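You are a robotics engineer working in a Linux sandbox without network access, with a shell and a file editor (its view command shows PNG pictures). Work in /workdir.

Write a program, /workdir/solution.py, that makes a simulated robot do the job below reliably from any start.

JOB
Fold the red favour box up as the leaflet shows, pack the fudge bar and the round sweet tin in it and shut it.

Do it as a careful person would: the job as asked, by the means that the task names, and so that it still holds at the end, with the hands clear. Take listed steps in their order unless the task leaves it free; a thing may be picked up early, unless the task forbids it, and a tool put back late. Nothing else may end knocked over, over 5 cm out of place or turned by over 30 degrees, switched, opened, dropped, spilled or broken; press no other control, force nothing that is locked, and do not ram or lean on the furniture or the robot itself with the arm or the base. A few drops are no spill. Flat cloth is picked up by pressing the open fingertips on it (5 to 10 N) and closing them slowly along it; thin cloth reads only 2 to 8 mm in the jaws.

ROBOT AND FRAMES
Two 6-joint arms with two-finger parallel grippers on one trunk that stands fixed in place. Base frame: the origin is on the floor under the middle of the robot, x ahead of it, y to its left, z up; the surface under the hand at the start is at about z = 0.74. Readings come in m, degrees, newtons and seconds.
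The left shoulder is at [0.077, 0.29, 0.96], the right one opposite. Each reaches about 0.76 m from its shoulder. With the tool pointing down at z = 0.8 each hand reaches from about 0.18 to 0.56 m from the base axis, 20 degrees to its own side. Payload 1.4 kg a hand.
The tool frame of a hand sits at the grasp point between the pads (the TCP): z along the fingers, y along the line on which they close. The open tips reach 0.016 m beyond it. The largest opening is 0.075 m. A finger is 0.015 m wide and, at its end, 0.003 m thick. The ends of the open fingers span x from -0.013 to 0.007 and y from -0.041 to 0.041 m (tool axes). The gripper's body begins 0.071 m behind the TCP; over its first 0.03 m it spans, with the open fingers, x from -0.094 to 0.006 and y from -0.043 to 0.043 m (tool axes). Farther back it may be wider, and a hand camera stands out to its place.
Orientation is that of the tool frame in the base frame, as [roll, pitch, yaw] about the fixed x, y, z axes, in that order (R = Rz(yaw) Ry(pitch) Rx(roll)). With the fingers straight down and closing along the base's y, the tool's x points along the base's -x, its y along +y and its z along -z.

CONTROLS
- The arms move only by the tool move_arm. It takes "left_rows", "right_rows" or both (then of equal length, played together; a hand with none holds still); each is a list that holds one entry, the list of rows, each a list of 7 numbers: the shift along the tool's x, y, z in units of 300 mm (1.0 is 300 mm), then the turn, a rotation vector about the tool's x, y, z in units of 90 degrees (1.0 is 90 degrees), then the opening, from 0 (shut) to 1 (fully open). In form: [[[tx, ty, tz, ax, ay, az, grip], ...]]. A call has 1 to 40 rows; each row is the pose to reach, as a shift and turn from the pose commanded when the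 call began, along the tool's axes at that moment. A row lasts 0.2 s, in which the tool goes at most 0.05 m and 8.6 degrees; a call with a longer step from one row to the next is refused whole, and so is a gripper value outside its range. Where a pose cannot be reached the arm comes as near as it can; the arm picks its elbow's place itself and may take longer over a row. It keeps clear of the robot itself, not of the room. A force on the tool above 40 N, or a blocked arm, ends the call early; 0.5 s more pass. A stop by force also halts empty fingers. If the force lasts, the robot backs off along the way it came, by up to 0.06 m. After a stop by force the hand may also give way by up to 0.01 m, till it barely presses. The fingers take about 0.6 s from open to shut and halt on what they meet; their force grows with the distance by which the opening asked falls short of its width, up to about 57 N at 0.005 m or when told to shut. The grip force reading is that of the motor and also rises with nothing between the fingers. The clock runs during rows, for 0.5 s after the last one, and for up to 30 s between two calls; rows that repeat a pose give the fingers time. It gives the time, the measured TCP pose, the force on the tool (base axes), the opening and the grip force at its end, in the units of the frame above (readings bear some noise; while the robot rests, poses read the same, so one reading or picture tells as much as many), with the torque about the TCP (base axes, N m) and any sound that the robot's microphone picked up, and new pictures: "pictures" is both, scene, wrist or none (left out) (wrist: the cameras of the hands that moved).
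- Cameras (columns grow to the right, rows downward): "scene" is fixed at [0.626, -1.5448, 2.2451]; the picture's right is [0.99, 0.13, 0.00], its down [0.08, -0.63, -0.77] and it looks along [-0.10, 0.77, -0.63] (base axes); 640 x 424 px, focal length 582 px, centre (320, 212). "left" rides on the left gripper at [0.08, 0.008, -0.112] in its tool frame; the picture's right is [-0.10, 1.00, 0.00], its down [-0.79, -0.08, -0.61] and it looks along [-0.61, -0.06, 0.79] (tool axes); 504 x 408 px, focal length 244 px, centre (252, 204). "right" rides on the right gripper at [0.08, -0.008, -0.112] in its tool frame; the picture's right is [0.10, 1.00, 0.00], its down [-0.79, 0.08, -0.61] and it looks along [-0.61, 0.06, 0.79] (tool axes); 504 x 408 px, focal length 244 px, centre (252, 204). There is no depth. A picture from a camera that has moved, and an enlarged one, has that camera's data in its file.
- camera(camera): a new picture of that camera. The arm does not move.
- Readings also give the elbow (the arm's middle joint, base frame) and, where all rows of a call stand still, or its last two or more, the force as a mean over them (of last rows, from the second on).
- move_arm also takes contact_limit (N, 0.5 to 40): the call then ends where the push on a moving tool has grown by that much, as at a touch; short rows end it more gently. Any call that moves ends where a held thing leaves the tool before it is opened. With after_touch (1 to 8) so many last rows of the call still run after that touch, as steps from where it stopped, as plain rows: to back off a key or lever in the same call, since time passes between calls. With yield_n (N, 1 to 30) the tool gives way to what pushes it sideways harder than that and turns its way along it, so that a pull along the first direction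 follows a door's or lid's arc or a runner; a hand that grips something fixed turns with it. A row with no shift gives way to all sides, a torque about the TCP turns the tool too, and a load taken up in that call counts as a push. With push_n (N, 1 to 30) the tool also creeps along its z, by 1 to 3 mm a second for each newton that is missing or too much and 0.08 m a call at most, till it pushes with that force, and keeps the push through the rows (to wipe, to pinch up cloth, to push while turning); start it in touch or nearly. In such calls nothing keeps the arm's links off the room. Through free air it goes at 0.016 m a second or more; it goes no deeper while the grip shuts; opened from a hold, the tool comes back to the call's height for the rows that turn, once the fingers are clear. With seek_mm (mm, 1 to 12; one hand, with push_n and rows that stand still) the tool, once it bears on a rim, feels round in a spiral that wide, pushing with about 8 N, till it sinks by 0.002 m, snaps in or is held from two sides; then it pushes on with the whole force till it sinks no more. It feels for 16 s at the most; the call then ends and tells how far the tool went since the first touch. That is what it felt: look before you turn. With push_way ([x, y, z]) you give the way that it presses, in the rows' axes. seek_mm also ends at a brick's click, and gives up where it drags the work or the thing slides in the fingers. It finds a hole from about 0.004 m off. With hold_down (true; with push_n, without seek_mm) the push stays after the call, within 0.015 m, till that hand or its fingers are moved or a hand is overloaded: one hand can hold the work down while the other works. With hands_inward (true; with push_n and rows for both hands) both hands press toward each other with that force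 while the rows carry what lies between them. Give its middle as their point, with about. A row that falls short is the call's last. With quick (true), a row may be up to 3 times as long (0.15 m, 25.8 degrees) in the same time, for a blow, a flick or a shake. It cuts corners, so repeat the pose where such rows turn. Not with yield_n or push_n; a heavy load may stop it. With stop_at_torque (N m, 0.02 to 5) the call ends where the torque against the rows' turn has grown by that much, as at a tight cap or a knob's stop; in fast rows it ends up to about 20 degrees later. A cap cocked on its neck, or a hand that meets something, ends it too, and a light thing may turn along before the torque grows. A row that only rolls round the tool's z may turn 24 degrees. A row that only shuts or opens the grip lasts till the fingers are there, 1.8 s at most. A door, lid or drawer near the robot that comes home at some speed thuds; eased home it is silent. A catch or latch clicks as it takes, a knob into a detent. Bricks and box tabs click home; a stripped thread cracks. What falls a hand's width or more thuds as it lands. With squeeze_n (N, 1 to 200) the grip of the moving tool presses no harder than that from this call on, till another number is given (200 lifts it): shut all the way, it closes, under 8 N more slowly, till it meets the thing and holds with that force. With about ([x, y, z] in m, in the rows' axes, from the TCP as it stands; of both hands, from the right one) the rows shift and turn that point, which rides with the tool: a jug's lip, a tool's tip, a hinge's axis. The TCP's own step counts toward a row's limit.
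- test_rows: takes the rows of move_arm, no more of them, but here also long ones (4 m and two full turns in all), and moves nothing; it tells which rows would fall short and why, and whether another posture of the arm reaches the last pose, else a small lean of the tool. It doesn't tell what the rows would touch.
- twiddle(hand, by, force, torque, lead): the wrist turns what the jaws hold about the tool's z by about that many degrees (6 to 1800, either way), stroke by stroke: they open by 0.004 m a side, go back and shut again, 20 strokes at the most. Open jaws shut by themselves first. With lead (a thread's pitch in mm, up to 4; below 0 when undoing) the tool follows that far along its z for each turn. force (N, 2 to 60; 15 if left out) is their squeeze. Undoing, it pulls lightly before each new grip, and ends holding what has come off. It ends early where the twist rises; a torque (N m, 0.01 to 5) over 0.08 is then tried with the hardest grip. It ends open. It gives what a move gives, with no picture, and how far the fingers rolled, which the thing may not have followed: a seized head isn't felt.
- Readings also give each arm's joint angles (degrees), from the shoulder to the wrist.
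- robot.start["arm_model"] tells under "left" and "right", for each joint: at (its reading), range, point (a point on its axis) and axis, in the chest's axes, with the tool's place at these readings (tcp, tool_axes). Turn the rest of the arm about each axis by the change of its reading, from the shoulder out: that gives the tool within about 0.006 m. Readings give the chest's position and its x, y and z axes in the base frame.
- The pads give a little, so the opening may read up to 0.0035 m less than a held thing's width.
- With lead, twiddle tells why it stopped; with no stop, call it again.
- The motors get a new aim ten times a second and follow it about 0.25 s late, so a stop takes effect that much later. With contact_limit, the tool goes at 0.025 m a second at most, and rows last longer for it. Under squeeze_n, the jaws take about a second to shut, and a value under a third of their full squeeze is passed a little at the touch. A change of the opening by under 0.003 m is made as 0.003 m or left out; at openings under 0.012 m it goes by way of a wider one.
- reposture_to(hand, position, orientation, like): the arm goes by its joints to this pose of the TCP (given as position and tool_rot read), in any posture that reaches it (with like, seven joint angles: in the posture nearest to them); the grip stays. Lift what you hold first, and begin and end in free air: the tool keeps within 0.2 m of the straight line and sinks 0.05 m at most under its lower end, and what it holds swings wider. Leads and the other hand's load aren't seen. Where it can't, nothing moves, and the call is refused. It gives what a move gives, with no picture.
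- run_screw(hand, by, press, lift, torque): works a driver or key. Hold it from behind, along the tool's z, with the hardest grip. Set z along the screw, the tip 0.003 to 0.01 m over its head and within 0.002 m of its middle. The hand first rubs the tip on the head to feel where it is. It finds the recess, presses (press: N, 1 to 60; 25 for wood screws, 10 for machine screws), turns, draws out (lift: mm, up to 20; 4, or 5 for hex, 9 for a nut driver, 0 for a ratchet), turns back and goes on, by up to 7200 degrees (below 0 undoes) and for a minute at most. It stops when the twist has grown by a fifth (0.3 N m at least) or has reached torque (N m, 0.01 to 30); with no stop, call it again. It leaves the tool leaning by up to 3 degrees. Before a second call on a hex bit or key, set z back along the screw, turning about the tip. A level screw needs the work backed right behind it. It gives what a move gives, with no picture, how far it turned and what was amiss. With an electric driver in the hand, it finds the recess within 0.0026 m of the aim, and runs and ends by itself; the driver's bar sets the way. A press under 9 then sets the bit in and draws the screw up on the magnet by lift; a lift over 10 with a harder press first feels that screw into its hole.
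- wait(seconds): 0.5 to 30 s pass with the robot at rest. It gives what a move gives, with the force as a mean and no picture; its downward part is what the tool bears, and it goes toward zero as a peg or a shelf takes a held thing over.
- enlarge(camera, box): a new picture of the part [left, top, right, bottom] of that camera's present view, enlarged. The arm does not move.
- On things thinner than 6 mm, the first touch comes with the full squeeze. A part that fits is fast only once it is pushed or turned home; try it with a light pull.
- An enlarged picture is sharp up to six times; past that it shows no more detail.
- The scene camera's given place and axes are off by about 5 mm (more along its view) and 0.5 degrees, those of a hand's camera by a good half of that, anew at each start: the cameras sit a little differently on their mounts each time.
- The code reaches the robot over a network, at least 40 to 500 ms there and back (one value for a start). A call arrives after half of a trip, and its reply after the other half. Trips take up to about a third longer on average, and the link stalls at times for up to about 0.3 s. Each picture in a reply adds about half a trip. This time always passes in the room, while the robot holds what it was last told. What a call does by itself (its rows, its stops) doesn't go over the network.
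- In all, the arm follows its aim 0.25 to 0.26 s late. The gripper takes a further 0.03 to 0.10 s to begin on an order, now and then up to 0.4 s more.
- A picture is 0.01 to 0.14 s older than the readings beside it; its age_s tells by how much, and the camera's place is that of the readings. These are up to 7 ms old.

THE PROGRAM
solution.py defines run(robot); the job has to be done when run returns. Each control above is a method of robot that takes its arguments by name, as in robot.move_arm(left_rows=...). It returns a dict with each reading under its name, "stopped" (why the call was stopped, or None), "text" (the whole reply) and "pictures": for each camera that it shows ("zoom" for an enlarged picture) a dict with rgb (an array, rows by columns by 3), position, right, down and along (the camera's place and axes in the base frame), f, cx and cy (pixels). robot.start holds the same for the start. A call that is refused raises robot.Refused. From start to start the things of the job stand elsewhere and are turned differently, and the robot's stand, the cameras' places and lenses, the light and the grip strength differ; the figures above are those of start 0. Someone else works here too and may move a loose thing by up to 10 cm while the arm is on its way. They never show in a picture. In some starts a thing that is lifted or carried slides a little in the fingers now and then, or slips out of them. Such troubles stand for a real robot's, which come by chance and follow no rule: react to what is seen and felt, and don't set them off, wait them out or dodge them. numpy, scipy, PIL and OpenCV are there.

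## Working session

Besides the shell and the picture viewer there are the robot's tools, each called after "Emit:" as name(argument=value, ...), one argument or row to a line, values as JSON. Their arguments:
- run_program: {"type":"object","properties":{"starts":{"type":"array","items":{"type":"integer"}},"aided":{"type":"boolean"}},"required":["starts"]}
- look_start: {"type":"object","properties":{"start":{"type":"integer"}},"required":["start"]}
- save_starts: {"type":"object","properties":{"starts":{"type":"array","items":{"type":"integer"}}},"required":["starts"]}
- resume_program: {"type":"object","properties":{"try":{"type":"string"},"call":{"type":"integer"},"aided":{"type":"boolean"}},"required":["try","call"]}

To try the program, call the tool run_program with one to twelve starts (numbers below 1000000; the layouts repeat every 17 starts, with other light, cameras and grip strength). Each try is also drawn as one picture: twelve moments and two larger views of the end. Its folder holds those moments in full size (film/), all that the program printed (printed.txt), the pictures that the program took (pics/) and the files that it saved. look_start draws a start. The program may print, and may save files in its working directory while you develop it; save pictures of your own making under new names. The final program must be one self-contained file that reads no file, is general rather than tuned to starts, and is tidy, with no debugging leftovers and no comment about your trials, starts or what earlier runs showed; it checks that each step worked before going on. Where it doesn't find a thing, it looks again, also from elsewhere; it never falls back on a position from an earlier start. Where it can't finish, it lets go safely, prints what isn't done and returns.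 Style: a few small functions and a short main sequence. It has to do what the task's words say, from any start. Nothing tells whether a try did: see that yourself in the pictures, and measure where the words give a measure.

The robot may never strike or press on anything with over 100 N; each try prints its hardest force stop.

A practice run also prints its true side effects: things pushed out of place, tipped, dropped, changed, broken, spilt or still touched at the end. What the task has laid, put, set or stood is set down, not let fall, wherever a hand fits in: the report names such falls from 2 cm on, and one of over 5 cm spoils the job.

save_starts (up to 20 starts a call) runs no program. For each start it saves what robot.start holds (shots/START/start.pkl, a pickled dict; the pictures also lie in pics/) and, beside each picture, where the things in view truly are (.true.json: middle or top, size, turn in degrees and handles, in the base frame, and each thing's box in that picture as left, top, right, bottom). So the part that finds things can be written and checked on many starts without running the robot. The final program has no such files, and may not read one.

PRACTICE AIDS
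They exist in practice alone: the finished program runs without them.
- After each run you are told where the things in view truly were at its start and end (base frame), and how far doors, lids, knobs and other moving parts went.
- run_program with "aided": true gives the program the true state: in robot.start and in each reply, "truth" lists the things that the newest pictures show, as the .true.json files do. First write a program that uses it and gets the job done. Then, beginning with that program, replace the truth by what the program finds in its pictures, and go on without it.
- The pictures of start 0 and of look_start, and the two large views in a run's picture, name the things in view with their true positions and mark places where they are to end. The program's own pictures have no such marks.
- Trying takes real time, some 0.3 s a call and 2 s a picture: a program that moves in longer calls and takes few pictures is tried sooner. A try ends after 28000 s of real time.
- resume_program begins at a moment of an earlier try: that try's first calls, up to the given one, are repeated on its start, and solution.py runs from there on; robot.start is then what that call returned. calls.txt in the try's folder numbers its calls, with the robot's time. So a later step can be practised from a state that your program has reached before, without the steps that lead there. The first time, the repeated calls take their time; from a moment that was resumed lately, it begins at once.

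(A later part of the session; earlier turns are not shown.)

```bash
cd /workdir/dev; wc src/*.py; cat src/g_folding.py
```

```text
  240  1431  9966 src/a_geom.py
  280  1819 14730 src/b_vision.py
  283  1555 13758 src/c_motion.py
  139   987  7798 src/d_room.py
  184   997  8819 src/e_rig.py
  213  1410 10779 src/f_handling.py
  339  2108 16151 src/g_folding.py
  139   704  6015 src/h_main.py
 1817 11011 88016 total
# ---------------------------------------------------------------- the leaflet's steps

SLANT = unit(np.array([-32.0, 0, -33]))

# Where the arms can do each step: the box's least and greatest x, y and yaw, then places (mm) that the hands need.
PINCH_ZONE = (0.315, 0.04, -88), (0.395, 0.26, -25), (-145, -70, 60), (-60, -130, 100), (70, -155, 110)
SIDE_ZONE = (0.345, -0.06, -93), (0.365, 0.2, -87), (290, 0, 25), (-290, 0, 25), (420, 0, 130), (-420, 0, 130)
WING_ZONE = (0.365, 0.04, -79), (0.385, 0.15, -73), (-330, 60, 190)
TUCK_ZONE = (0.39, 0.18, -91), (0.405, 0.205, -87)
SHUT_ZONE = (0.365, 0, -49), (0.415, 0.13, -42), (0, 200, 120), (20, -220, 40)


def ratchet_front(arm):
    """One finger pins the floor by the front crease; the other drags the wall's rim up as the hand rolls."""
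    def pinch(width, jaws, down=0, above=0, roll=-2):
        pad = np.array([0.004, width / 2, TIP])
        hand = pose(mm(-60, -6, 1.4 + above), roll * X) @ hand_at((0, 0, 0), (-sin(15), 0, -cos(15)), X, pad)
        return Step(arm.rig.hinge("front wall") @ hand, jaws, -down * Z, pad - 0.0075 * Y * (roll < 0))

    approach(arm, pinch(JAWS, JAWS, above=50))
    arm.move(pinch(JAWS, JAWS, above=6))
    arm.trim()
    arm.move(pinch(JAWS, JAWS), pinch(JAWS, JAWS, 15))
    arm.move(*[pinch(0.067, 0.049, 15)] * 5, squeeze_n=7)
    arm.move(*[pinch(arm.width, 0.049, 20, roll=roll) for roll in (-2, -2, 0, 5, 25, 47)], squeeze_n=16)
    arm.move(pinch(JAWS, JAWS, 8, roll=47), pinch(JAWS, JAWS, roll=47), pinch(JAWS, JAWS, above=50), squeeze_n=200)
    arm.rig.expect({"front wall": max(15, arm.rig.angle("front wall") + 7)})
    arm.rig.look()


def scoop_front(arm):
    """Get one finger under the lifted front wall, and rise with its rim as the closing jaws lever it up."""
    def scoop(angle, depth, jaws, roll=-15, out=0):
        rim = pose(mm(-60, 65 * cos(angle) + out, 65 * sin(angle)), roll * X)
        hand = hand_at((0, 0, 0), (-sin(15), 0, -cos(15)), X, (0, -jaws / 2, TIP - depth / 1000))
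        return Step(arm.rig.hinge("front wall") @ rim @ hand, jaws)

    start = arm.rig.angle("front wall")
    depth = min(30, 65 * sin(start) - 4)
    arm.travel(scoop(start, -30, JAWS, -4, 9))
    arm.move(scoop(start, depth, JAWS, -8, 9))
    arm.rig.expect({"front wall": 35})
    arm.move(*(scoop(angle, depth, 0.005 + depth / 1000 * sin(75 - angle) / cos(75 - angle)) for angle in np.linspace(start, 75, 6)),
             *[scoop(77, depth, 0)] * 2, pace=0.005)
    settle(arm)


def overfold_front(arm):
    bend_front(arm, (90, 3), (115, 5), (136, 5))
    arm.rig.call("wait", seconds=2)
    bend_front(arm, (110, 0), (82, 0))
    settle(arm)
    arm.rig.look()


def fold_front_wall(rig):
    arm = rig.left
    if rig.angle("front wall") < 50:
        stand_by(rig.right, 0.36)
        drag(arm, PINCH_ZONE)
        for _ in range(5):
            if rig.angle("front wall") < 26:
                ratchet_front(arm)
        require(rig, "front wall", 20)
        scoop_front(arm)
        bend_front(arm, (82, 3))
    hold(arm)
    carry(arm, SIDE_ZONE)
    overfold_front(arm)
    let_go(arm)


def lift_floor(arm):
    """Start the back crease: with the back wall pinned, swing the floor up by the front wall."""
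    def swung(angle):
        return rig.panels({"back wall": angle, "front wall": 82 - angle**2 / 110}, crease @ spin(X, -angle) @ inv(crease))

    rig = arm.rig
    hold(arm)
    crease, grasp = rig.hinge("back wall"), inv(rig.panels()["front wall"]) @ arm.goal
    pin(arm.other, [(92, 90)], swung(np.array([0, 76])))
    arm.move(*(Step(swung(angle)["front wall"] @ grasp, 0, 3 * swung(angle)["floor"][:3, 2]) for angle in (20, 40, 60, 78, 78)),
             *(Step(swung(angle)["front wall"] @ grasp) for angle in (55, 36)))
    arm.other.move(Step(arm.other.tool), Step(pose(0.06 * Z) @ arm.other.tool))
    rig.expect({"back wall": 28})
    arm.move(*(Step(swung(angle)["front wall"] @ grasp) for angle in (18, 0)))
    overfold_front(arm)
    require(rig, "back wall", 15)


def fold_back_wall(rig):
    """The open left jaws take the tuck flap between them and, with the floor pinned, turn the back wall over."""
    def fork(angle, give=9, off=0, x=-62):
        panels = rig.panels({"back wall": angle, "lid": give})
        place, ahead = apply(panels["tuck flap"], mm(x, 290, -2 - off)), panels["tuck flap"][:3, 2]
        return one_finger(place, ahead, JAWS, give / 5 * ahead, panels, 35)._replace(touching=not off)

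    if rig.angle("back wall") < 15:
        carry(rig.left, SIDE_ZONE)
        lift_floor(rig.left)
    carry(rig.left, SIDE_ZONE)
    pin(rig.right, product((80, 96), (-25, -5)), rig.panels({"back wall": range(90, 140, 15), "lid": 9}))
    let_go(rig.left)
    start, rest = rig.angle("back wall"), 67
    steps = approach(rig.left, fork(start, 0, 27, -120), fork(start, 0, 27), *map(fork, np.linspace(start + 12, 130, 8)),
                     fork(114, 6), fork(98, 2), fork(80, 0), fork(rest, 0, 35), fork(rest, 0, 35, -125))
    rig.expect({"back wall": rest})
    rig.left.move(*steps[:-5])
    rig.call("wait", seconds=2)
    rig.left.move(*steps[-5:])
    rig.right.move(Step(rig.right.tool))
    rig.look()
    require(rig, "back wall", 52)


def fold_ears(arm):
    for end, y, front in (("back", 102, 92), ("front", -92, 82)):
        ear = f"{arm.hand} {end} ear"
        if arm.rig.angle(ear) < 74:
            hold(arm.other, front)
            sweep(arm, ear, (155 * arm.side, y), 172, 2)
            require(arm.rig, ear, 72)


def fold_all_ears(rig):
    carry(rig.right, SIDE_ZONE)
    for arm in rig.arms:
        fold_ears(arm)


def flap(arm, outer, top, inner):
    """The angles of the three creases of a side flap, and of the ears that it pushes in."""
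    ears = {f"{arm.hand} {end} ear": 90 for end in ("front", "back") if outer > 70}
    return {f"{arm.hand} outer wall": outer, f"{arm.hand} wall top": top, f"{arm.hand} inner wall": inner} | ears


def raise_flap(arm):
    rig = arm.rig
    hold(arm.other, 75)
    steps = [Step(tips_at(apply(rig.box, mm(x * arm.side, 0, z))), panels=rig.panels(flap(arm, *angles)))
             for x, z, angles in ((268, 14, (0, 0, 0)), (192, 14, (30, 4, 3)), (188, 40, (34, 8, 7)))]
    steps += [pushing(rig, f"{arm.hand} inner wall", (x * arm.side, 0), flap(arm, *angles), push, off)
              for x, angles, push, off in ((200, (42, 6, 5), 1, 0), (203, (60, 7, 6), 1.5, 0), (205, (78, 8, 7), 2, 0),
                                           (205, (96, 10, 8), 2.5, 0), (205, (70, 3, 2), 0, 0), (205, (42, 0, 0), 0, 8))]
    steps = approach(arm, *steps)
    rig.expect(flap(arm, 42, 2, 1))
    slip_under(arm, steps[:2], tipping(arm.other, 13 if rig.locked else 9))
    arm.move(*steps[2:], pace=0.012)
    rig.look()
    require(rig, f"{arm.hand} outer wall", 28)


def prop_walls(rig):
    """Stand the front and the back wall upright, and keep them so with the fingers' slanted edges on their left ears."""
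    def bar(angle, push=0, above=0, raised=11):
        """One edge on the back ear, with its wall at this angle, and the other this far up over the front ear."""
        place = apply(inv(rig.box) @ rig.panels({"back wall": angle})["left back ear"], mm(-132, 127.5, 0))
        radial = unit((place - mm(0, 66.5, 0)) * (0, 1, 1))
        force = (push > 0) * np.cross(X, radial) * resistance(rig, "back wall", angle) / 0.068 - push * radial
        hand = pose(place + above * Z, -raised * X) @ hand_at((0, 0, 0), (sin(50), 0, -cos(50)), X, mm(-30, -40.5, -11))
        return Step(rig.box @ hand, JAWS, rig.box[:3, :3] @ force, mm(-30, -37.5, -11))

    arm = rig.left
    hold(rig.right, 91)
    approach(arm, bar(rig.angle("back wall"), above=0.02))
    arm.trim()
    start = rig.angle("back wall")
    arm.move(bar(start, 0, 0.003), bar(start, 10), bar(start / 2 + 46, 12), bar(93, 14), bar(92, 15, raised=0),
             bar(92, raised=0)._replace(force=-30 * Z, point=mm(-30, 0, -11)), pace=0.005)
    let_go(rig.right)
    rig.expect({"front wall": 89, "back wall": 90, "right outer wall": rig.angle("right outer wall")})
    rig.look()
    for crease, least in (("front wall", 83), ("back wall", 83), ("right outer wall", 25)):
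        require(rig, crease, least)


def roll_flap(arm):
    """The leading finger rolls the inner wall over the ears while the other backs the outer wall; then the jaws nip both."""
    rig, inner, out = arm.rig, f"{arm.hand} inner wall", arm.side * arm.rig.box[:3, 0]
    now, steps = [rig.angle(crease) for crease in flap(arm, 0, 0, 0)], []
    for x, off, angles, jaws, inward, down, tolerance in (
            (216, 12, now, 0, 0, 0, 70), (214, 0, (58, 10, 8), 0.02, 2, 0, 60), (213, 0, (78, 20, 12), 0.06, 2, 1, 45),
            (212, 0, (91, 50, 12), JAWS, 2, 2, 30), (211, 0, (91, 76, 13), JAWS, 2, 3, 20),
            (212, 0, (91, 95, 25), JAWS, 1, 3, 0), (214, 0, (90, 95, 48), 0.058, 0, 3, 0)):
        panels = rig.panels(flap(arm, *np.maximum(angles, now)))
        place = apply(panels[inner], mm(x * arm.side, 0, -1.4 - off))
        steps.append(one_finger(place, out, jaws, -inward * out - down * Z, panels, tolerance))
    for x, z, angle, jaws, down in ((84, 30, 66, 0.034, 3), (100, 28, 90, 0.01, 0)):
        place = apply(rig.box, mm(x * arm.side, 0, z))
        steps.append(one_finger(place, out, jaws, -down * Z, rig.panels(flap(arm, 90, 90, angle))))
    steps = approach(arm, *steps)
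    nip = steps[-1].pose
    rig.expect(flap(arm, 76, 45, 68))
    rig.clicks = 0
    arm.move(*steps, Step(nip), Step(nip), pace=0.012)
    if 0.006 < arm.width < 0.0105:
        stroke_down(arm, nip)
    arm.move(Step(arm.tool, arm.jaws), Step(arm.tool, 0.05), Step(pose(0.06 * Z) @ nip, 0.05))
    if not rig.clicks:
        raise Failed(f"the tabs of the {inner} have not clicked home")


def stroke_down(arm, grip):
    """Slide down the nipped double wall in a grip that just slips, which draws the inner wall's tabs into their slots."""
    jaws = arm.width - 0.0006
    for _ in range(4):
        arm.move(*[Step(grip, jaws)] * 2)
        arm.move(Step(grip, jaws, -12 * Z), Step(grip, jaws, -24 * Z), Step(pose(-0.005 * Z) @ grip, jaws, -26 * Z))
        if arm.rig.clicks >= 2:
            return
        jaws += 0.0005 if (grip - arm.tool)[2, 3] < 0.009 else -0.0004
        arm.move(Step(arm.tool, arm.jaws), *[Step(arm.tool, 0.014)] * 2, Step(pose(0.01 * Z) @ grip, 0.014), Step(grip, 0.014))


def flatten_top(arm):
    """Press the top of the double wall flat with the fingers' slanted edges."""
    box = arm.rig.box
    slants, edge = ATTITUDES[:, :3, :3] @ SLANT @ box[:3, :3], mm(-18, 0, 1)
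    attitudes = ATTITUDES[(arm.side * slants[:, 0] > 0.5) & (abs(slants[:, 2] - 0.15) < 0.15)]
    tops = pose(apply(box, mm(101 * arm.side, 0, 68))) @ attitudes @ pose(-edge)
    above, top = approach(arm, Step(pose(0.02 * Z) @ tops), Step(tops, 0, -10 * Z, edge, touching=True, holding=True))
    arm.trim()
    arm.move(top._replace(force=-5 * Z), top, top._replace(force=-22 * Z))
    arm.move(Step(arm.tool), above)


def fold_side(arm):
    """Raise the outer wall on this hand's side, roll the inner wall over the ears and seat its tabs."""
    rig = arm.rig
    if f"{arm.hand} outer wall" not in rig.locked:
        carry(arm.other, SIDE_ZONE)
        if rig.angle(f"{arm.hand} outer wall") < 28:
            fold_ears(arm)
            raise_flap(arm)
        if rig.locked:
            hold(arm.other)
        else:
            prop_walls(rig)
        roll_flap(arm)
        rig.known |= flap(arm, 90, 90, 90) | {"front wall": 90, "back wall": 90}
        rig.bent.clear()
    flatten_top(arm)


def fold_wing(arm):
    rig, wing = arm.rig, f"{arm.hand} lid wing"
    carry(arm.other, WING_ZONE if arm is rig.left else TUCK_ZONE)
    hold(arm.other)
    if rig.angle(wing) < 30:
        twist(arm, wing, (130 * arm.side, 205), 98)
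    for _ in range(2):
        if rig.angle(wing) < 82:
            sweep(arm, wing, (141 * arm.side, 195), 178, 8)
    require(rig, wing, 70)


def fold_tuck(rig):
    carry(rig.left, TUCK_ZONE)
    hold(rig.left)
    twist(rig.right, "tuck flap", (72, 297), 108)
    require(rig, "tuck flap", 40)


def closing_force(rig, place, torque, radial):
    """The force at this place that turns the lid with this torque and also pushes toward its hinge."""
    arm = (apply(inv(rig.box), place) - mm(0, 66.5, 65)) * (0, 1, 1)
    return rig.box[:3, :3] @ (np.cross(X, arm) * torque / (arm @ arm) - radial * unit(arm)) * (radial > 0)


def lower_lid(arm):
    """Bend the lid forward, so that it rests low enough for the jaws to span its tuck flap."""
    rig, at, tuck = arm.rig, (0, 277), arm.rig.angle("tuck flap")
    steps = [pushing(rig, "tuck flap", at, off=15)]
    for lid, give, radial in ((0, 3, 3), (12, 8, 4), (25, 6, 3), (35, 4, 2), (45, 4, 2), (54, 4, 2)):
        step = pushing(rig, "tuck flap", at, {"lid": max(lid, rig.angle("lid")), "tuck flap": tuck + give})
        steps.append(step._replace(force=closing_force(rig, apply(step.pose[0], TIP * Z), 0.35, radial)))
    steps += [pushing(rig, "tuck flap", at, {"lid": lid}, off=off) for lid, off in ((40, 0), (25, 3), (20, 15))]
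    steps = approach(arm, *steps)
    rig.expect({"lid": 28})
    arm.move(*steps, pace=0.012)
    rig.look()
    require(rig, "lid", 15)


def brace(arm):
    """Stand the shut fingers on the table behind the box, with their flank against the top of the back wall."""
    rig, back, fingers = arm.rig, arm.rig.box[:3, 1], BALL_SIDE != 0
    poses = tips_at(-CARD / 2 * Z)
    balls = apply(poses, BALL_CENTRE[fingers]) - np.outer(BALL_RADIUS[fingers], Y)
    flanks = balls[np.arange(len(poses)), (balls[..., 1] + (balls[..., 2] > 0.066)).argmin(1)]
    poses[:, :2, 3] += mm(10, 66) - flanks[:, :2]
    poses = rig.box @ poses[(flanks[:, 2] > 0.04) & (apply(poses, TIP * Z)[:, 1] > 0.076)]
    stand, = arm.plan(Step(poses, 0, -10 * Z, panels=rig.panels(moved=pose(-0.01 * back)), touching=True))
    *near, stand = approach(arm, *(stand._replace(pose=pose(out * back + up * Z) @ stand.pose, force=0 * Z)
                                   for out, up in ((0.02, 0.02), (0.008, 0.006), (0, 0.005), (0, 0))))
    arm.move(*near)
    arm.trim()
    arm.move(stand, stand._replace(force=-18 * Z))
    return near[0]


def shut_lid(rig):
    """One finger curls the tuck flap in while the other holds the lid's edge; they lead it into the box and press it home."""
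    arm, tuck = rig.right, rig.angle("tuck flap")

    def cage(lid, tuck, radial, jaws, slope, off=0):
        panels = rig.panels({"lid": lid, "tuck flap": tuck})
        place = apply(panels["tuck flap"], mm(20, 292.7, -1.4 - off))
        toward = rig.box[:3, :3] @ (0, cos(slope), sin(slope))
        return one_finger(place, toward, jaws, closing_force(rig, place, 0.2, radial), panels)

    def press(lid, tuck, down, jaws, slope, off=0):
        panels = rig.panels({"lid": lid, "tuck flap": tuck})
        toward = rig.box[:3, :3] @ (0, -cos(slope), -sin(slope))
        return one_finger(apply(panels["lid"], mm(20, 224, -1.4 - off)), toward, jaws, -down * Z, panels)

    if rig.angle("lid") < 20:
        lower_lid(arm)
    lid = rig.angle("lid")
    steps = [cage(*row) for row in ((lid, tuck, 0, 0.05, 35, 15), (lid, tuck, 1, 0.05, 35), (38, tuck + 8, 2, 0.05, 25),
                                    (41, 85, 6, 0.05, 25), (43, 105, 7, 0.042, 25), (45, 126, 8, 0.03, 25),
                                    (58, 126, 8, 0.032, 31), (73, 118, 8, 0.038, 37))]
    steps += [press(*row) for row in ((75, 101, 3, 0.045, 22), (78, 98, 3, 0.055, 5), (90, 90, 5, 0.06, 0),
                                      (90, 90, 14, 0.06, 0), (90, 90, 0, 0.06, 0), (90, 90, 0, 0.06, 0, 40))]
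    steps = approach(arm, *steps)
    arm.move(*steps[:3], pace=0.008)
    rig.expect({"lid": 38, "tuck flap": tuck + 8})
    clear = brace(rig.left)
    arm.move(*steps[3:5], pace=0.008)
    arm.trim()
    rig.expect({"lid": 90, "tuck flap": 90})
    arm.move(*steps[5:12], pace=0.008)
    arm.move(*steps[12:])
    rig.left.move(Step(rig.left.tool), clear)
    for hand in rig.arms:
        stand_by(hand)
    rig.look()
    require(rig, "lid", 84)
```

```bash
cd /workdir/dev; cat src/c_motion.py; cat src/f_handling.py
```

```text
# ---------------------------------------------------------------- moving the arms

STIFFNESS = np.array([400, 400, 400, 22, 15, 15])
SLACK = np.array([0.05, 0.25, 0.2, 0.5, 0.55, 0.5])
JOINT_MARGIN = np.array([20, 20, 20, 20, 35, 15])
IMPOSSIBLE = 1e4
ATTITUDES = np.array([spin(Z, side) @ spin(Y, 180 - tilt) @ spin(Z, roll + side) for tilt in range(0, 100, 12)
                      for side in np.arange(0, 360, 360 / max(1, round(30 * sin(tilt)))) for roll in range(0, 360, 20)])


class Step(NamedTuple):
    """A pose for the tool, or several to choose from, with the force that a point of the tool is to exert there."""

    pose: np.ndarray
    jaws: float = 0
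    force: np.ndarray = np.zeros(3)
    point: np.ndarray = TIP * Z
    panels: dict = None
    touching: bool = False
    holding: bool = False


def tips_at(place, attitudes=ATTITUDES):
    """Tool poses that have the fingertips' middle at this place."""
    return pose(place) @ attitudes @ pose(-TIP * Z)


def closing_along(axis, tolerance=0):
    """The attitudes in which the jaws close along this axis."""
    if tolerance:
        return ATTITUDES[abs(ATTITUDES[:, :3, 1] @ axis) > cos(tolerance)]
    along = np.cross(axis, Z + 0.01 * X)
    return np.concatenate([hand_at((0, 0, 0), along, np.cross(way, along), (0, 0, 0)) @ spin(Y, np.arange(0, 360, 4))
                           for way in (axis, -axis)])


def in_short_steps(start, goals):
    """These poses and jaw widths, with more put in where one row could not go so far."""
    steps = []
    for T, width in goals:
        parts = 1 + int(max(norm((T - start)[:3, 3]) / 0.048, norm(turn_of(inv(start) @ T)) / 8.3))
        steps += [(blend(start, T, (i + 1) / parts), width) for i in range(parts)]
        start = T
    return steps


def distance_to_panel(name, poses, points):
    """How far these points are from a panel at one pose, or at any of several."""
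    points = apply(inv(poses).reshape(-1, 4, 4), points)
    return np.hypot(beside(name, points).clip(0), points[..., 2]).min(0) - CARD / 2


class Arm:
    """One arm. It takes true tool poses and allows for its errors, its joints' friction and their softness."""

    def __init__(self, rig, hand):
        self.rig, self.hand = rig, hand
        self.side = 1 if hand == "right" else -1
        self.jaws, self.has_box, self.load, self.grasp = self.width, False, None, None
        self.restart()

    def restart(self):
        self.command, self.aim = self.reading(), self.joints
        self.slack, self.preload = np.zeros(6), np.zeros(6)

    def synchronise(self):
        """Tell the robot the present pose outright, so that rows count from a known command."""
        self.command = self.reading()
        with suppress(Failed):
            self.rig.call("reposture_to", hand=self.hand, position=self.command[:3, 3].tolist(),
                          orientation=list(self.rig.readings[self.hand + "_tool_rot"]))

    def reading(self):
        readings = self.rig.readings
        turn = Rotation.from_euler("xyz", readings[self.hand + "_tool_rot"], degrees=True)
        return pose(readings[self.hand + "_position"], turn.as_rotvec(degrees=True))

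    @property
    def other(self):
        return self.rig.right if self is self.rig.left else self.rig.left

    @property
    def width(self):
        return self.rig.readings[self.hand + "_gripper_width"]

    @property
    def joints(self):
        return joints_for(self.hand, self.reading())

    def links(self, joints):
        return self.rig.tracker.links(self.hand, joints)

    @property
    def tool(self):
        return self.links(self.joints)[-1]

    @property
    def goal(self):
        return self.links(self.aim)[-1]

    def solve(self, T, rounds=4):
        """The motor angles at which the tool is truly at T."""
        joints = joints_for(self.hand, T)
        for _ in range(rounds):
            offset = inv(self.links(joints)[..., -1, :, :]) @ link_poses(self.hand, joints)[..., -1, :, :]
            joints = joints_for(self.hand, T @ offset)
        return joints

    def move(self, *steps, pace=0.02, **options):
        """Go through these steps in straight lines."""
        rows, before = [], self.goal
        for step in steps:
            start, end = self.solve(np.array([before, step.pose]))
            preload = np.degrees(joint_torques(link_poses(self.hand, end), apply(step.pose, step.point), step.force) / STIFFNESS)
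            way = max(norm((step.pose - before)[:3, 3]), 0.003 * abs(end - start).max())
            for share in np.linspace(0, 1, 2 + int(way / pace))[1:]:
                rows.append((self.solve(blend(before, step.pose, share)), self.preload + share * (preload - self.preload),
                             self.jaws + share * (step.jaws - self.jaws)))
            before, self.preload, self.jaws = step.pose, preload, step.jaws
        self.follow(rows, **options)

    def grip_lightly(self, step, force):
        """Close the jaws with this force, and wait till they have come to rest."""
        self.move(step, squeeze_n=force)
        for _ in range(8):
            before = self.width
            self.move(step, step)
            if before - self.width < 0.001:
                break

    def trim(self):
        """Make up for what the joints fell short of their aim."""
        miss = self.aim - self.joints
        self.preload = self.preload + miss
        self.slack = np.clip(self.slack + 2 * miss, -SLACK, SLACK)
        self.follow([(self.aim, self.preload, self.jaws)])

    def follow(self, rows, **options):
        """Run rows of joint angles, joint preload and jaw width."""
        steps = []
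        for joints, preload, width in rows:
            self.slack, self.aim = np.clip(self.slack + 4 * (joints - self.aim), -SLACK, SLACK), joints
            steps.append((pose_in_range(self.hand, joints + self.slack + preload), width))
        while steps:
            steps = in_short_steps(self.command, steps)
            rows = [np.r_[D[:3, 3] / 0.3, turn_of(D) / 90, np.clip(width / JAWS, 0, 1)].tolist()
                    for T, width in steps[:40] for D in [inv(self.command) @ T]]
            reply = self.rig.call("move_arm", **{self.hand + "_rows": [rows]}, **options)
            lost = re.search(r"row (\d+).*left the tool", reply["text"])
            short = re.search(r"row (\d+).*short by ([\d.]+) m", reply["text"])
            if short:
                self.synchronise()
            if self.load and (lost or abs(self.width - SIZES[self.load][1]) > 0.007):
                self.lose_load()
            if lost:
                self.command, steps = self.reading(), steps[min(int(lost[1]), len(steps) - 1):]
            elif short and float(short[2]) < 0.03:
                steps = steps[int(short[1]):]
            elif short or reply["stopped"]:
                self.restart()
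                raise Failed(f"the {self.hand} hand was stopped on its way")
            else:
                self.command, steps = steps[len(rows) - 1][0], steps[len(rows):]

    def lose_load(self):
        name, self.load = self.load, None
        self.restart()
        self.rig.room.things[name] = pose((*self.tool[:2, 3], TABLE + SIZES[name][2]))
        raise Failed(f"the {name} is not in the hand")

    def gaps(self, links, width, panels):
        """How far each ball of this arm is from the card, and from the other arm and the room."""
        big = BALL_RADIUS > 0.005
        others = hull(self.other.links(self.other.joints), self.other.width)[big]
        balls = hull(links, self.width if self.load else width).reshape(-1, 3)
        card = [distance_to_panel(name, T, balls) for name, T in (panels or self.rig.panels()).items()]
        berth = np.resize(0.03 - BALL_MARGIN, len(balls))
        hard = [(cdist(balls, others) - (BALL_RADIUS + BALL_BERTH)[big]).min(1) - np.resize(BALL_BERTH, len(balls)),
                balls[:, 2] - TABLE, self.rig.room.gap(balls, berth) - berth]
        return np.reshape([np.min(card, 0), np.min(hard, 0)], (2, -1, len(BALL_RADIUS))) - BALL_RADIUS

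    def strain(self, step):
        """The joint angles for each pose of a step, and its costs: in the joints, near card and near hard things."""
        poses = (pose(-0.003 * unit(step.force) * (not step.holding)) @ step.pose).reshape(-1, 4, 4)
        joints = joints_for(self.hand, poses)
        links = link_poses(self.hand, joints)
        give = np.degrees(joint_torques(links, apply(poses, step.point), step.force) / STIFFNESS)
        motors = self.solve(poses, 1) + give
        play = (np.minimum(motors - LOWEST, HIGHEST - motors) / JOINT_MARGIN).min(1)
        costs = np.zeros((3, len(joints)))
        costs[0] = np.where(play > 0, 60 * (1 - play).clip(0)**4 + (give**2).sum(1) / 30, IMPOSSIBLE)
        gaps = self.gaps(links[play > 0], max(step.jaws, CARD), step.panels)
        gaps[0] += step.touching * abs(BALL_SIDE) * BALL_MARGIN
        costs[1:, play > 0] = [[30], [300]] * ((BALL_MARGIN - gaps) / (BALL_MARGIN + 0.002)).max(2).clip(0)**4
        costs[1, play > 0] += 600 * (gaps[0].min(1) < -0.002)
        return joints, costs

    def plan(self, *steps, limit=IMPOSSIBLE):
        """These steps with one pose of each, chosen so that the arm is at ease all the way and turns little."""
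        total, before, trail = np.zeros(1), self.aim[None], []
        for step in steps:
            joints, costs = self.strain(step)
            good = np.flatnonzero(costs.sum(0) < IMPOSSIBLE)
            turn = cdist(joints[good], before, "sqeuclidean") / (25 if trail else 150)**2
            ways = total + turn + turn**2 / 2
            if step.holding and trail:
                ways[good[:, None] != trail[-1][1]] = np.inf
            total, before = ways.min(1) + costs.sum(0)[good], joints[good]
            if not (total < limit).any():
                raise Failed(f"the {self.hand} hand cannot reach its work")
            trail.append((step, good, ways.argmin(1)))
        best, chosen = total.argmin(), []
        for step, good, source in reversed(trail):
            chosen.insert(0, step._replace(pose=step.pose.reshape(-1, 4, 4)[good[best]]))
            best = source[best]
        return chosen

    def clearance(self, joints, width):
        """How far each ball, swollen at the fingertips by a load, is from anything at each of these motor angles."""
        return self.gaps(self.links(joints), width, None).min(0) - 0.025 * bool(self.load) * (BALL_RADIUS < 0.003)

    def sweep_of(self, joints, turns):
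        """How far the fastest part of the arm goes for these turns of its joints."""
        a, b = (hull(link_poses(self.hand, joints + share * turns), 0) for share in (0, 0.01))
        return 100 * norm(b - a, axis=-1).max(-1)

    def line(self, a, b, spacing):
        return np.linspace(a, b, 2 + int(self.sweep_of((a + b) / 2, b - a) / spacing))[1:]

    def escape(self, joints, width):
        """Small steps that lead from these motor angles away from everything near."""
        way, turn = [joints], np.zeros(6)
        while len(way) < 16:
            turns = turn + RANDOM.normal(0, (0.3, 0.5, 0.7, 1.2, 1.2, 2), (80, 6))
            turns *= 0.008 / self.sweep_of(way[-1], turns)[:, None]
            options = np.r_[way[-1:], np.clip(way[-1] + turns, LOWEST, HIGHEST)]
            room = self.clearance(options, width)
            best = np.exp(-room / 0.006).sum(1).argmin()
            if best == 0 or room[0].min() > 0.03:
                break
            turn = options[best] - way[-1]
            way.append(options[best])
        return way

    def route(self, a, b, width):
        """A short way through free air between two sets of motor angles."""
        least = min(0.025, self.clearance(np.array([a, b]), width).min() - 0.003)

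        def near(joints):
            shift = RANDOM.normal((0, 0, 0.06), 0.07)
            return np.clip(joints_for(self.hand, pose(shift) @ link_poses(self.hand, joints)[-1]), LOWEST, HIGHEST)

        def through(stops, spacing):
            return np.concatenate([self.line(*ends, spacing) for ends in zip([a, *stops], [*stops, b])])

        for count in (1, 60, 600):
            ways = [[]] + [[near(a + RANDOM.random(6) * (b - a))] for _ in range(count)]
            ways += [[near(a), near(b)] for _ in range(count)]
            for stops in sorted(ways[:1] if count == 1 else ways, key=lambda stops: len(through(stops, 0.02))):
                if all(self.clearance(through(stops, spacing), width).min() > least for spacing in (0.08, 0.015)):
                    return through(stops, 0.04)
        raise Failed(f"there is no free way for the {self.hand} hand")

    def travel(self, step):
        """Go to a step's pose through free air."""
        end = self.solve(step.pose).clip(LOWEST, HIGHEST)
        if norm((self.links(end)[-1] - step.pose)[:3, 3]) > 0.012:
            raise Failed(f"the {self.hand} hand cannot reach its place")
        room = self.clearance(np.r_[[self.aim], self.line(self.aim, end, 0.01)], max(self.jaws, step.jaws))
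        direct = (room > np.minimum(room[0], room[-1]).clip(0.008, 0.028) - 0.003).all()
        leave, arrive = ([self.aim], [end]) if direct else (self.escape(self.aim, self.jaws), self.escape(end, step.jaws))
        way = [(joints, self.jaws) for joints in leave[::-2][::-1]]
        way += [(joints, step.jaws) for joints in [*self.route(leave[-1], arrive[-1], step.jaws), *arrive[::-2], end]]
        self.jaws, self.preload = step.jaws, np.zeros(6)
        self.follow([(joints, self.preload, width) for joints, width in way])

    def begin(self, *steps):
        """Plan these steps, travel to the first and return the others."""
        first, *others = self.plan(*steps)
        self.travel(first)
        return others


# ---------------------------------------------------------------- handling card

def rest_after(angle):
    """Where a crease comes to rest once it has been bent this far."""
    return 0.6 * (angle - 22)


def resistance(rig, crease, angle):
    """The torque that it takes to hold a crease at this angle."""
    corners = apply(inv(PANELS[crease].hinge), PANELS[crease].outline)
    length = np.ptp(corners[abs(corners[:, 1]) < 1e-4, 0])
    return 4.5 * length * np.radians(np.clip(angle - rig.angle(crease) + 4, 0, 20))


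def pushing(rig, panel, at, angles=None, push=0, off=0):
    """The shut fingertips on, or `off` mm from, a panel's outer face, at this place of the flat blank (mm)."""
    panels = rig.panels(angles)
    return Step(tips_at(apply(panels[panel], mm(*at, -1.4 - off))), force=push * panels[panel][:3, 2], panels=panels)


def clamping(rig, panel, at, angles=None, jaws=0, back=0):
    """The jaws round a panel, with the tips at this place of the flat blank (mm) or drawn back from it."""
    panels = rig.panels(angles)
    poses = panels[panel] @ tips_at(mm(*at, 0), closing_along(Z)) @ pose(-back * Z)
    return Step(poses, jaws, panels=panels, touching=True, holding=True)


def one_finger(place, toward, jaws, force, panels, tolerance=0):
    """One fingertip of the open jaws at this place and the other one in this direction."""
    attitudes = closing_along(toward, tolerance)
    poses = tips_at(place, attitudes) @ pose(np.outer(np.sign(attitudes[:, :3, 1] @ toward) * jaws / 2, Y))
    return Step(poses, jaws, force, panels=panels, touching=not tolerance)


def require(rig, crease, least):
    if rig.angle(crease) < least:
        raise Failed(f"the {crease} is not folded far enough")


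def settle(arm):
    """The front wall lies between the pads: move the box and the wall to match."""
    rig = arm.rig
    if not 0.001 < arm.width < 0.005:
        raise Failed(f"the {arm.hand} hand has not got the front wall")
    hinge = rig.hinge("front wall")
    tool = inv(hinge) @ arm.tool
    normal, along = tool[:3, 1] * np.sign(tool[1, 1]), tool[0, 3] * X
    shift = pose(along + (tool[:3, 3] - along) @ normal / normal[1] * Y, bearing(-normal[0], normal[1]) * Z)
    if "front wall" not in rig.known:
        rig.expect_box(hinge @ shift @ pose(-along) @ inv(hinge) @ rig.box)
        rig.tracker.state[slot("front wall")] = 90 + np.degrees(np.arcsin(normal[2]))
    rig.bent.discard("front wall")
    arm.preload, arm.aim, arm.has_box = arm.preload + arm.aim - arm.joints, arm.joints, True


def bend_front(arm, *stops):
    """Turn the held front wall to each of these angles, pressing down with the force given for it."""
    rig, hinge = arm.rig, arm.rig.hinge("front wall")
    grasp = inv(hinge @ spin(X, rig.angle("front wall"))) @ arm.goal
    arm.move(*(Step(hinge @ spin(X, angle) @ grasp, force=-down * Z) for angle, down in stops))
    rig.tracker.state[slot("front wall")] = stops[-1][0]


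def let_go(arm):
    """Open the jaws and draw the hand back along its fingers."""
    if arm.has_box:
        tool, arm.has_box = arm.tool, False
        if "front wall" not in arm.rig.known:
            arm.rig.expect({"front wall": 68})
        arm.move(Step(tool), Step(tool, 0.04), Step(tool @ pose(-0.055 * Z), 0.04))


def hold(arm, angle=82):
    """Have this hand alone hold the box by its own end of the front wall, and that wall, if still free, at this angle."""
    rig = arm.rig
    if not arm.has_box:
        let_go(arm.other)
        stand_by(arm.other)
        rig.look()
        y, slant = (-104, 52) if rig.locked and arm is rig.left else (-98, 62)
        grip = clamping(rig, "front wall", (55 * arm.side, y), {"front wall": max(rig.angle("front wall"), 72)}, 0.046)
        cameras = bearing(*(grip.pose[:, :3, 0] @ grip.panels["front wall"][:3, :2] * (arm.side, 1)).T)
        grip = grip._replace(pose=grip.pose[abs(cameras - slant) < 5])
        above, grip = approach(arm, grip._replace(pose=grip.pose @ pose(-0.06 * Z)), grip)
        arm.move(above, grip, Step(grip.pose))
        settle(arm)
    bend_front(arm, (rig.known.get("front wall", angle), 12))


def crowding(rig, places, hands=()):
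    """How badly the box, and hands at these points of its frame (mm), would lack room at each x, y and yaw."""
    card = np.concatenate([apply(inv(rig.box) @ T, RIMS[name][0][::3]) for name, T in rig.panels().items()])
    poses = on_table(*places.T)
    gaps = [rig.room.gap(apply(poses, card), 0.017), *(rig.room.gap(apply(poses, mm(hand)), 0.005) for hand in hands)]
    gaps += [rig.room.to_edge[cell_of(apply(poses, 0.8 * PANELS["floor"].outline))]]
    return sum(((0.03 - gap.min(1)).clip(0) / 0.011)**3 for gap in gaps)


def free_place(rig, low, high, *hands):
    """An x, y and yaw for the box, in or near this range, that is close by and has room for hands at these points."""
    here, slack = rig.tracker.state[SLIDE], np.array([0.03, 0.05, 16])
    places = np.r_[[here], RANDOM.uniform(low - slack, high + slack, (5000, 3))]
    costs = crowding(rig, places, hands) + norm((places - places.clip(low, high)) / (0.01, 0.02, 5), axis=1)**2
    return places[(costs + norm((places - here) / (0.1, 0.1, 30), axis=1) + 0.5 * (places != here).any(1)).argmin()]


def box_is_at(rig, place, slack=1):
    return (abs(place - rig.tracker.state[SLIDE]) < np.multiply(slack, (0.008, 0.01, 3))).all()


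def way_to(rig, place):
    """Poses that lead the box to this x, y and yaw past the things round it."""
    here = rig.tracker.state[SLIDE]
    turns = (here + place) / 2 + RANDOM.normal(0, 0.3, (600, 3)) * (1, 1, 250) * norm((place - here) / (1, 1, 250))
    ways = np.r_[np.linspace(here, turns, 6)[1:], np.linspace(turns, place, 6)[1:]]
    strides = norm(np.diff(ways, axis=0) / (0.01, 0.01, 2.5), axis=2)
    costs = sum(stride * (0.1 * stride + crowding(rig, places)) for stride, places in zip(strides, ways))
    return list(on_table(*ways[:, costs.argmin()].T))


def drag(arm, zone):
    """Slide the flat blank into this zone under the fingertips. It follows only in part, and turns like a trailer."""
    rig, place, inertia = arm.rig, free_place(arm.rig, *zone), 0.025
    spots = mm(*[(x, y, 1.4) for x, y in ((0, 55), *product((-70, 70), (-30, 100, 225)), (-150, 0), (150, 0))])
    for _ in range(8):
        if box_is_at(rig, place, 1.3):
            return
        starts, turn = apply(rig.box, spots), place[2] - turn_of(rig.box)[2]
        levers, strokes = starts - starts[0], apply(on_table(*place), spots) - starts
        weights = inertia + norm(levers, axis=1)**2
        turns = np.degrees(np.cross(levers, strokes)[:, 2] / weights)
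        best = (weights * (turn - turns)**2 + 1e4 * (abs(starts[:, 0] - 0.4) - 0.13).clip(0)).argmin()
        start, stroke, ahead = starts[best], strokes[best], unit(strokes[best])
        hands = tips_at(start, ATTITUDES[(ATTITUDES[:, 2, 2] < -cos(25)) & (ATTITUDES[:, :3, :3] @ WRIST @ ahead > 0)])
        _, *steps = approach(arm, Step(pose(0.03 * Z) @ hands),
                             *(Step(pose(shift) @ hands, 0, 7 * ahead - 15 * Z, holding=True) for shift in (0 * Z, stroke + 0.009 * ahead)))
        rig.expect_box(pose(start + stroke, turns[best] * Z) @ pose(-start) @ rig.box)
        arm.move(Step(steps[0].pose), *steps, Step(steps[1].pose), Step(pose(0.06 * Z) @ steps[1].pose), pace=0.012)
        rig.look()
    if not box_is_at(rig, place, 3):
        raise Failed("the box does not follow the hand")


def carry(arm, zone):
    """Take the box by its front wall to a free place in this zone; once its walls are locked, just off the table."""
    rig, place = arm.rig, free_place(arm.rig, *zone)
    lift = pose(0.006 * Z * ("left outer wall" in rig.locked))
    for _ in range(3):
        if not box_is_at(rig, place):
            hold(arm)
            way, grasp = [rig.box, *way_to(rig, place)], inv(rig.box) @ arm.goal
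            arm.move(*(Step(lift @ T @ grasp) for T in way), Step(way[-1] @ grasp))
            rig.expect_box(way[-1])
            settle(arm)
            hold(arm)
            rig.look()
    if not box_is_at(rig, place, 3):
        raise Failed("the box does not follow the hand")


def sweep(arm, crease, at, far, press):
    """Fold a panel over to this angle with the shut fingertips, press it there with this force, and let it spring back."""
    rig, start, rest = arm.rig, arm.rig.angle(crease), rest_after(far)
    lever = apply(inv(PANELS[crease].hinge), mm(*at, 0))[1]
    swaying = {} if rig.locked else {"lid": (0, 14, 28)}
    stops = [(angle, resistance(rig, crease, angle) / lever, 0) for angle in np.linspace(start, far, 2 + int((far - start) / 22))]
    stops = [(start, 0, 15), *stops, (far, press, 0), ((far + rest) / 2, 0, 3), (rest, 0, 10)]
    steps = approach(arm, *(pushing(rig, crease, at, {crease: angle} | swaying, push, off) for angle, push, off in stops))
    rig.expect({crease: rest})
    arm.move(*steps)
    rig.look()


def twist(arm, crease, at, far):
    """Take a panel in the jaws and turn it about its crease to this angle, which spares the panel that bears it."""
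    rig, rest = arm.rig, rest_after(far) + 4
    angles = [*np.linspace(rig.angle(crease), far, 6), (far + rest) / 2, rest]
    steps = [clamping(rig, crease, at, jaws=0.04, back=back) for back in (0.05, 0)]
    steps += [clamping(rig, crease, at, {crease: angle}) for angle in angles]
    steps += [clamping(rig, crease, at, {crease: rest}, 0.03, back) for back in (0, 0.055)]
    steps = approach(arm, *steps)
    arm.move(*steps[:3])
    if not 0.001 < arm.width < 0.005:
        arm.move(*steps[1::-1])
        raise Failed(f"the {arm.hand} hand has not got the {crease}")
    rig.expect({crease: rest})
    arm.move(*steps[3:])
    rig.look()


def tipping(holder, tilt):
    """The move that tips the box about its edge on the holding hand's side."""
    edge = 245 if holder.rig.angle(f"{holder.hand} outer wall") < 20 else 108
    pivot = holder.rig.box @ pose(mm(holder.side * edge, 0, 0))
    return pose(0.002 * Z) @ pivot @ spin(Y, holder.side * tilt) @ inv(pivot)


def slip_under(arm, steps, tip):
    """Make these steps while the other hand tips the box. Coming down again, it may be stopped by the table."""
    level = arm.other.goal
    arm.other.move(Step(tip @ level))
    arm.move(*steps, pace=0.012)
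    with suppress(Failed):
        arm.other.move(Step(level), pace=0.005)


def pin(arm, spots, panels):
    """Press the card down at one of these spots (mm), keeping clear of these poses of the panels."""
    poses = np.concatenate([tips_at(apply(arm.rig.box, mm(*spot, 1.4))) for spot in spots])
    down, = arm.begin(Step(pose(0.035 * Z) @ poses), Step(poses, 0, -10 * Z, panels=panels, holding=True))
    arm.move(Step(down.pose), Step(down.pose, 0, -24 * Z))
```

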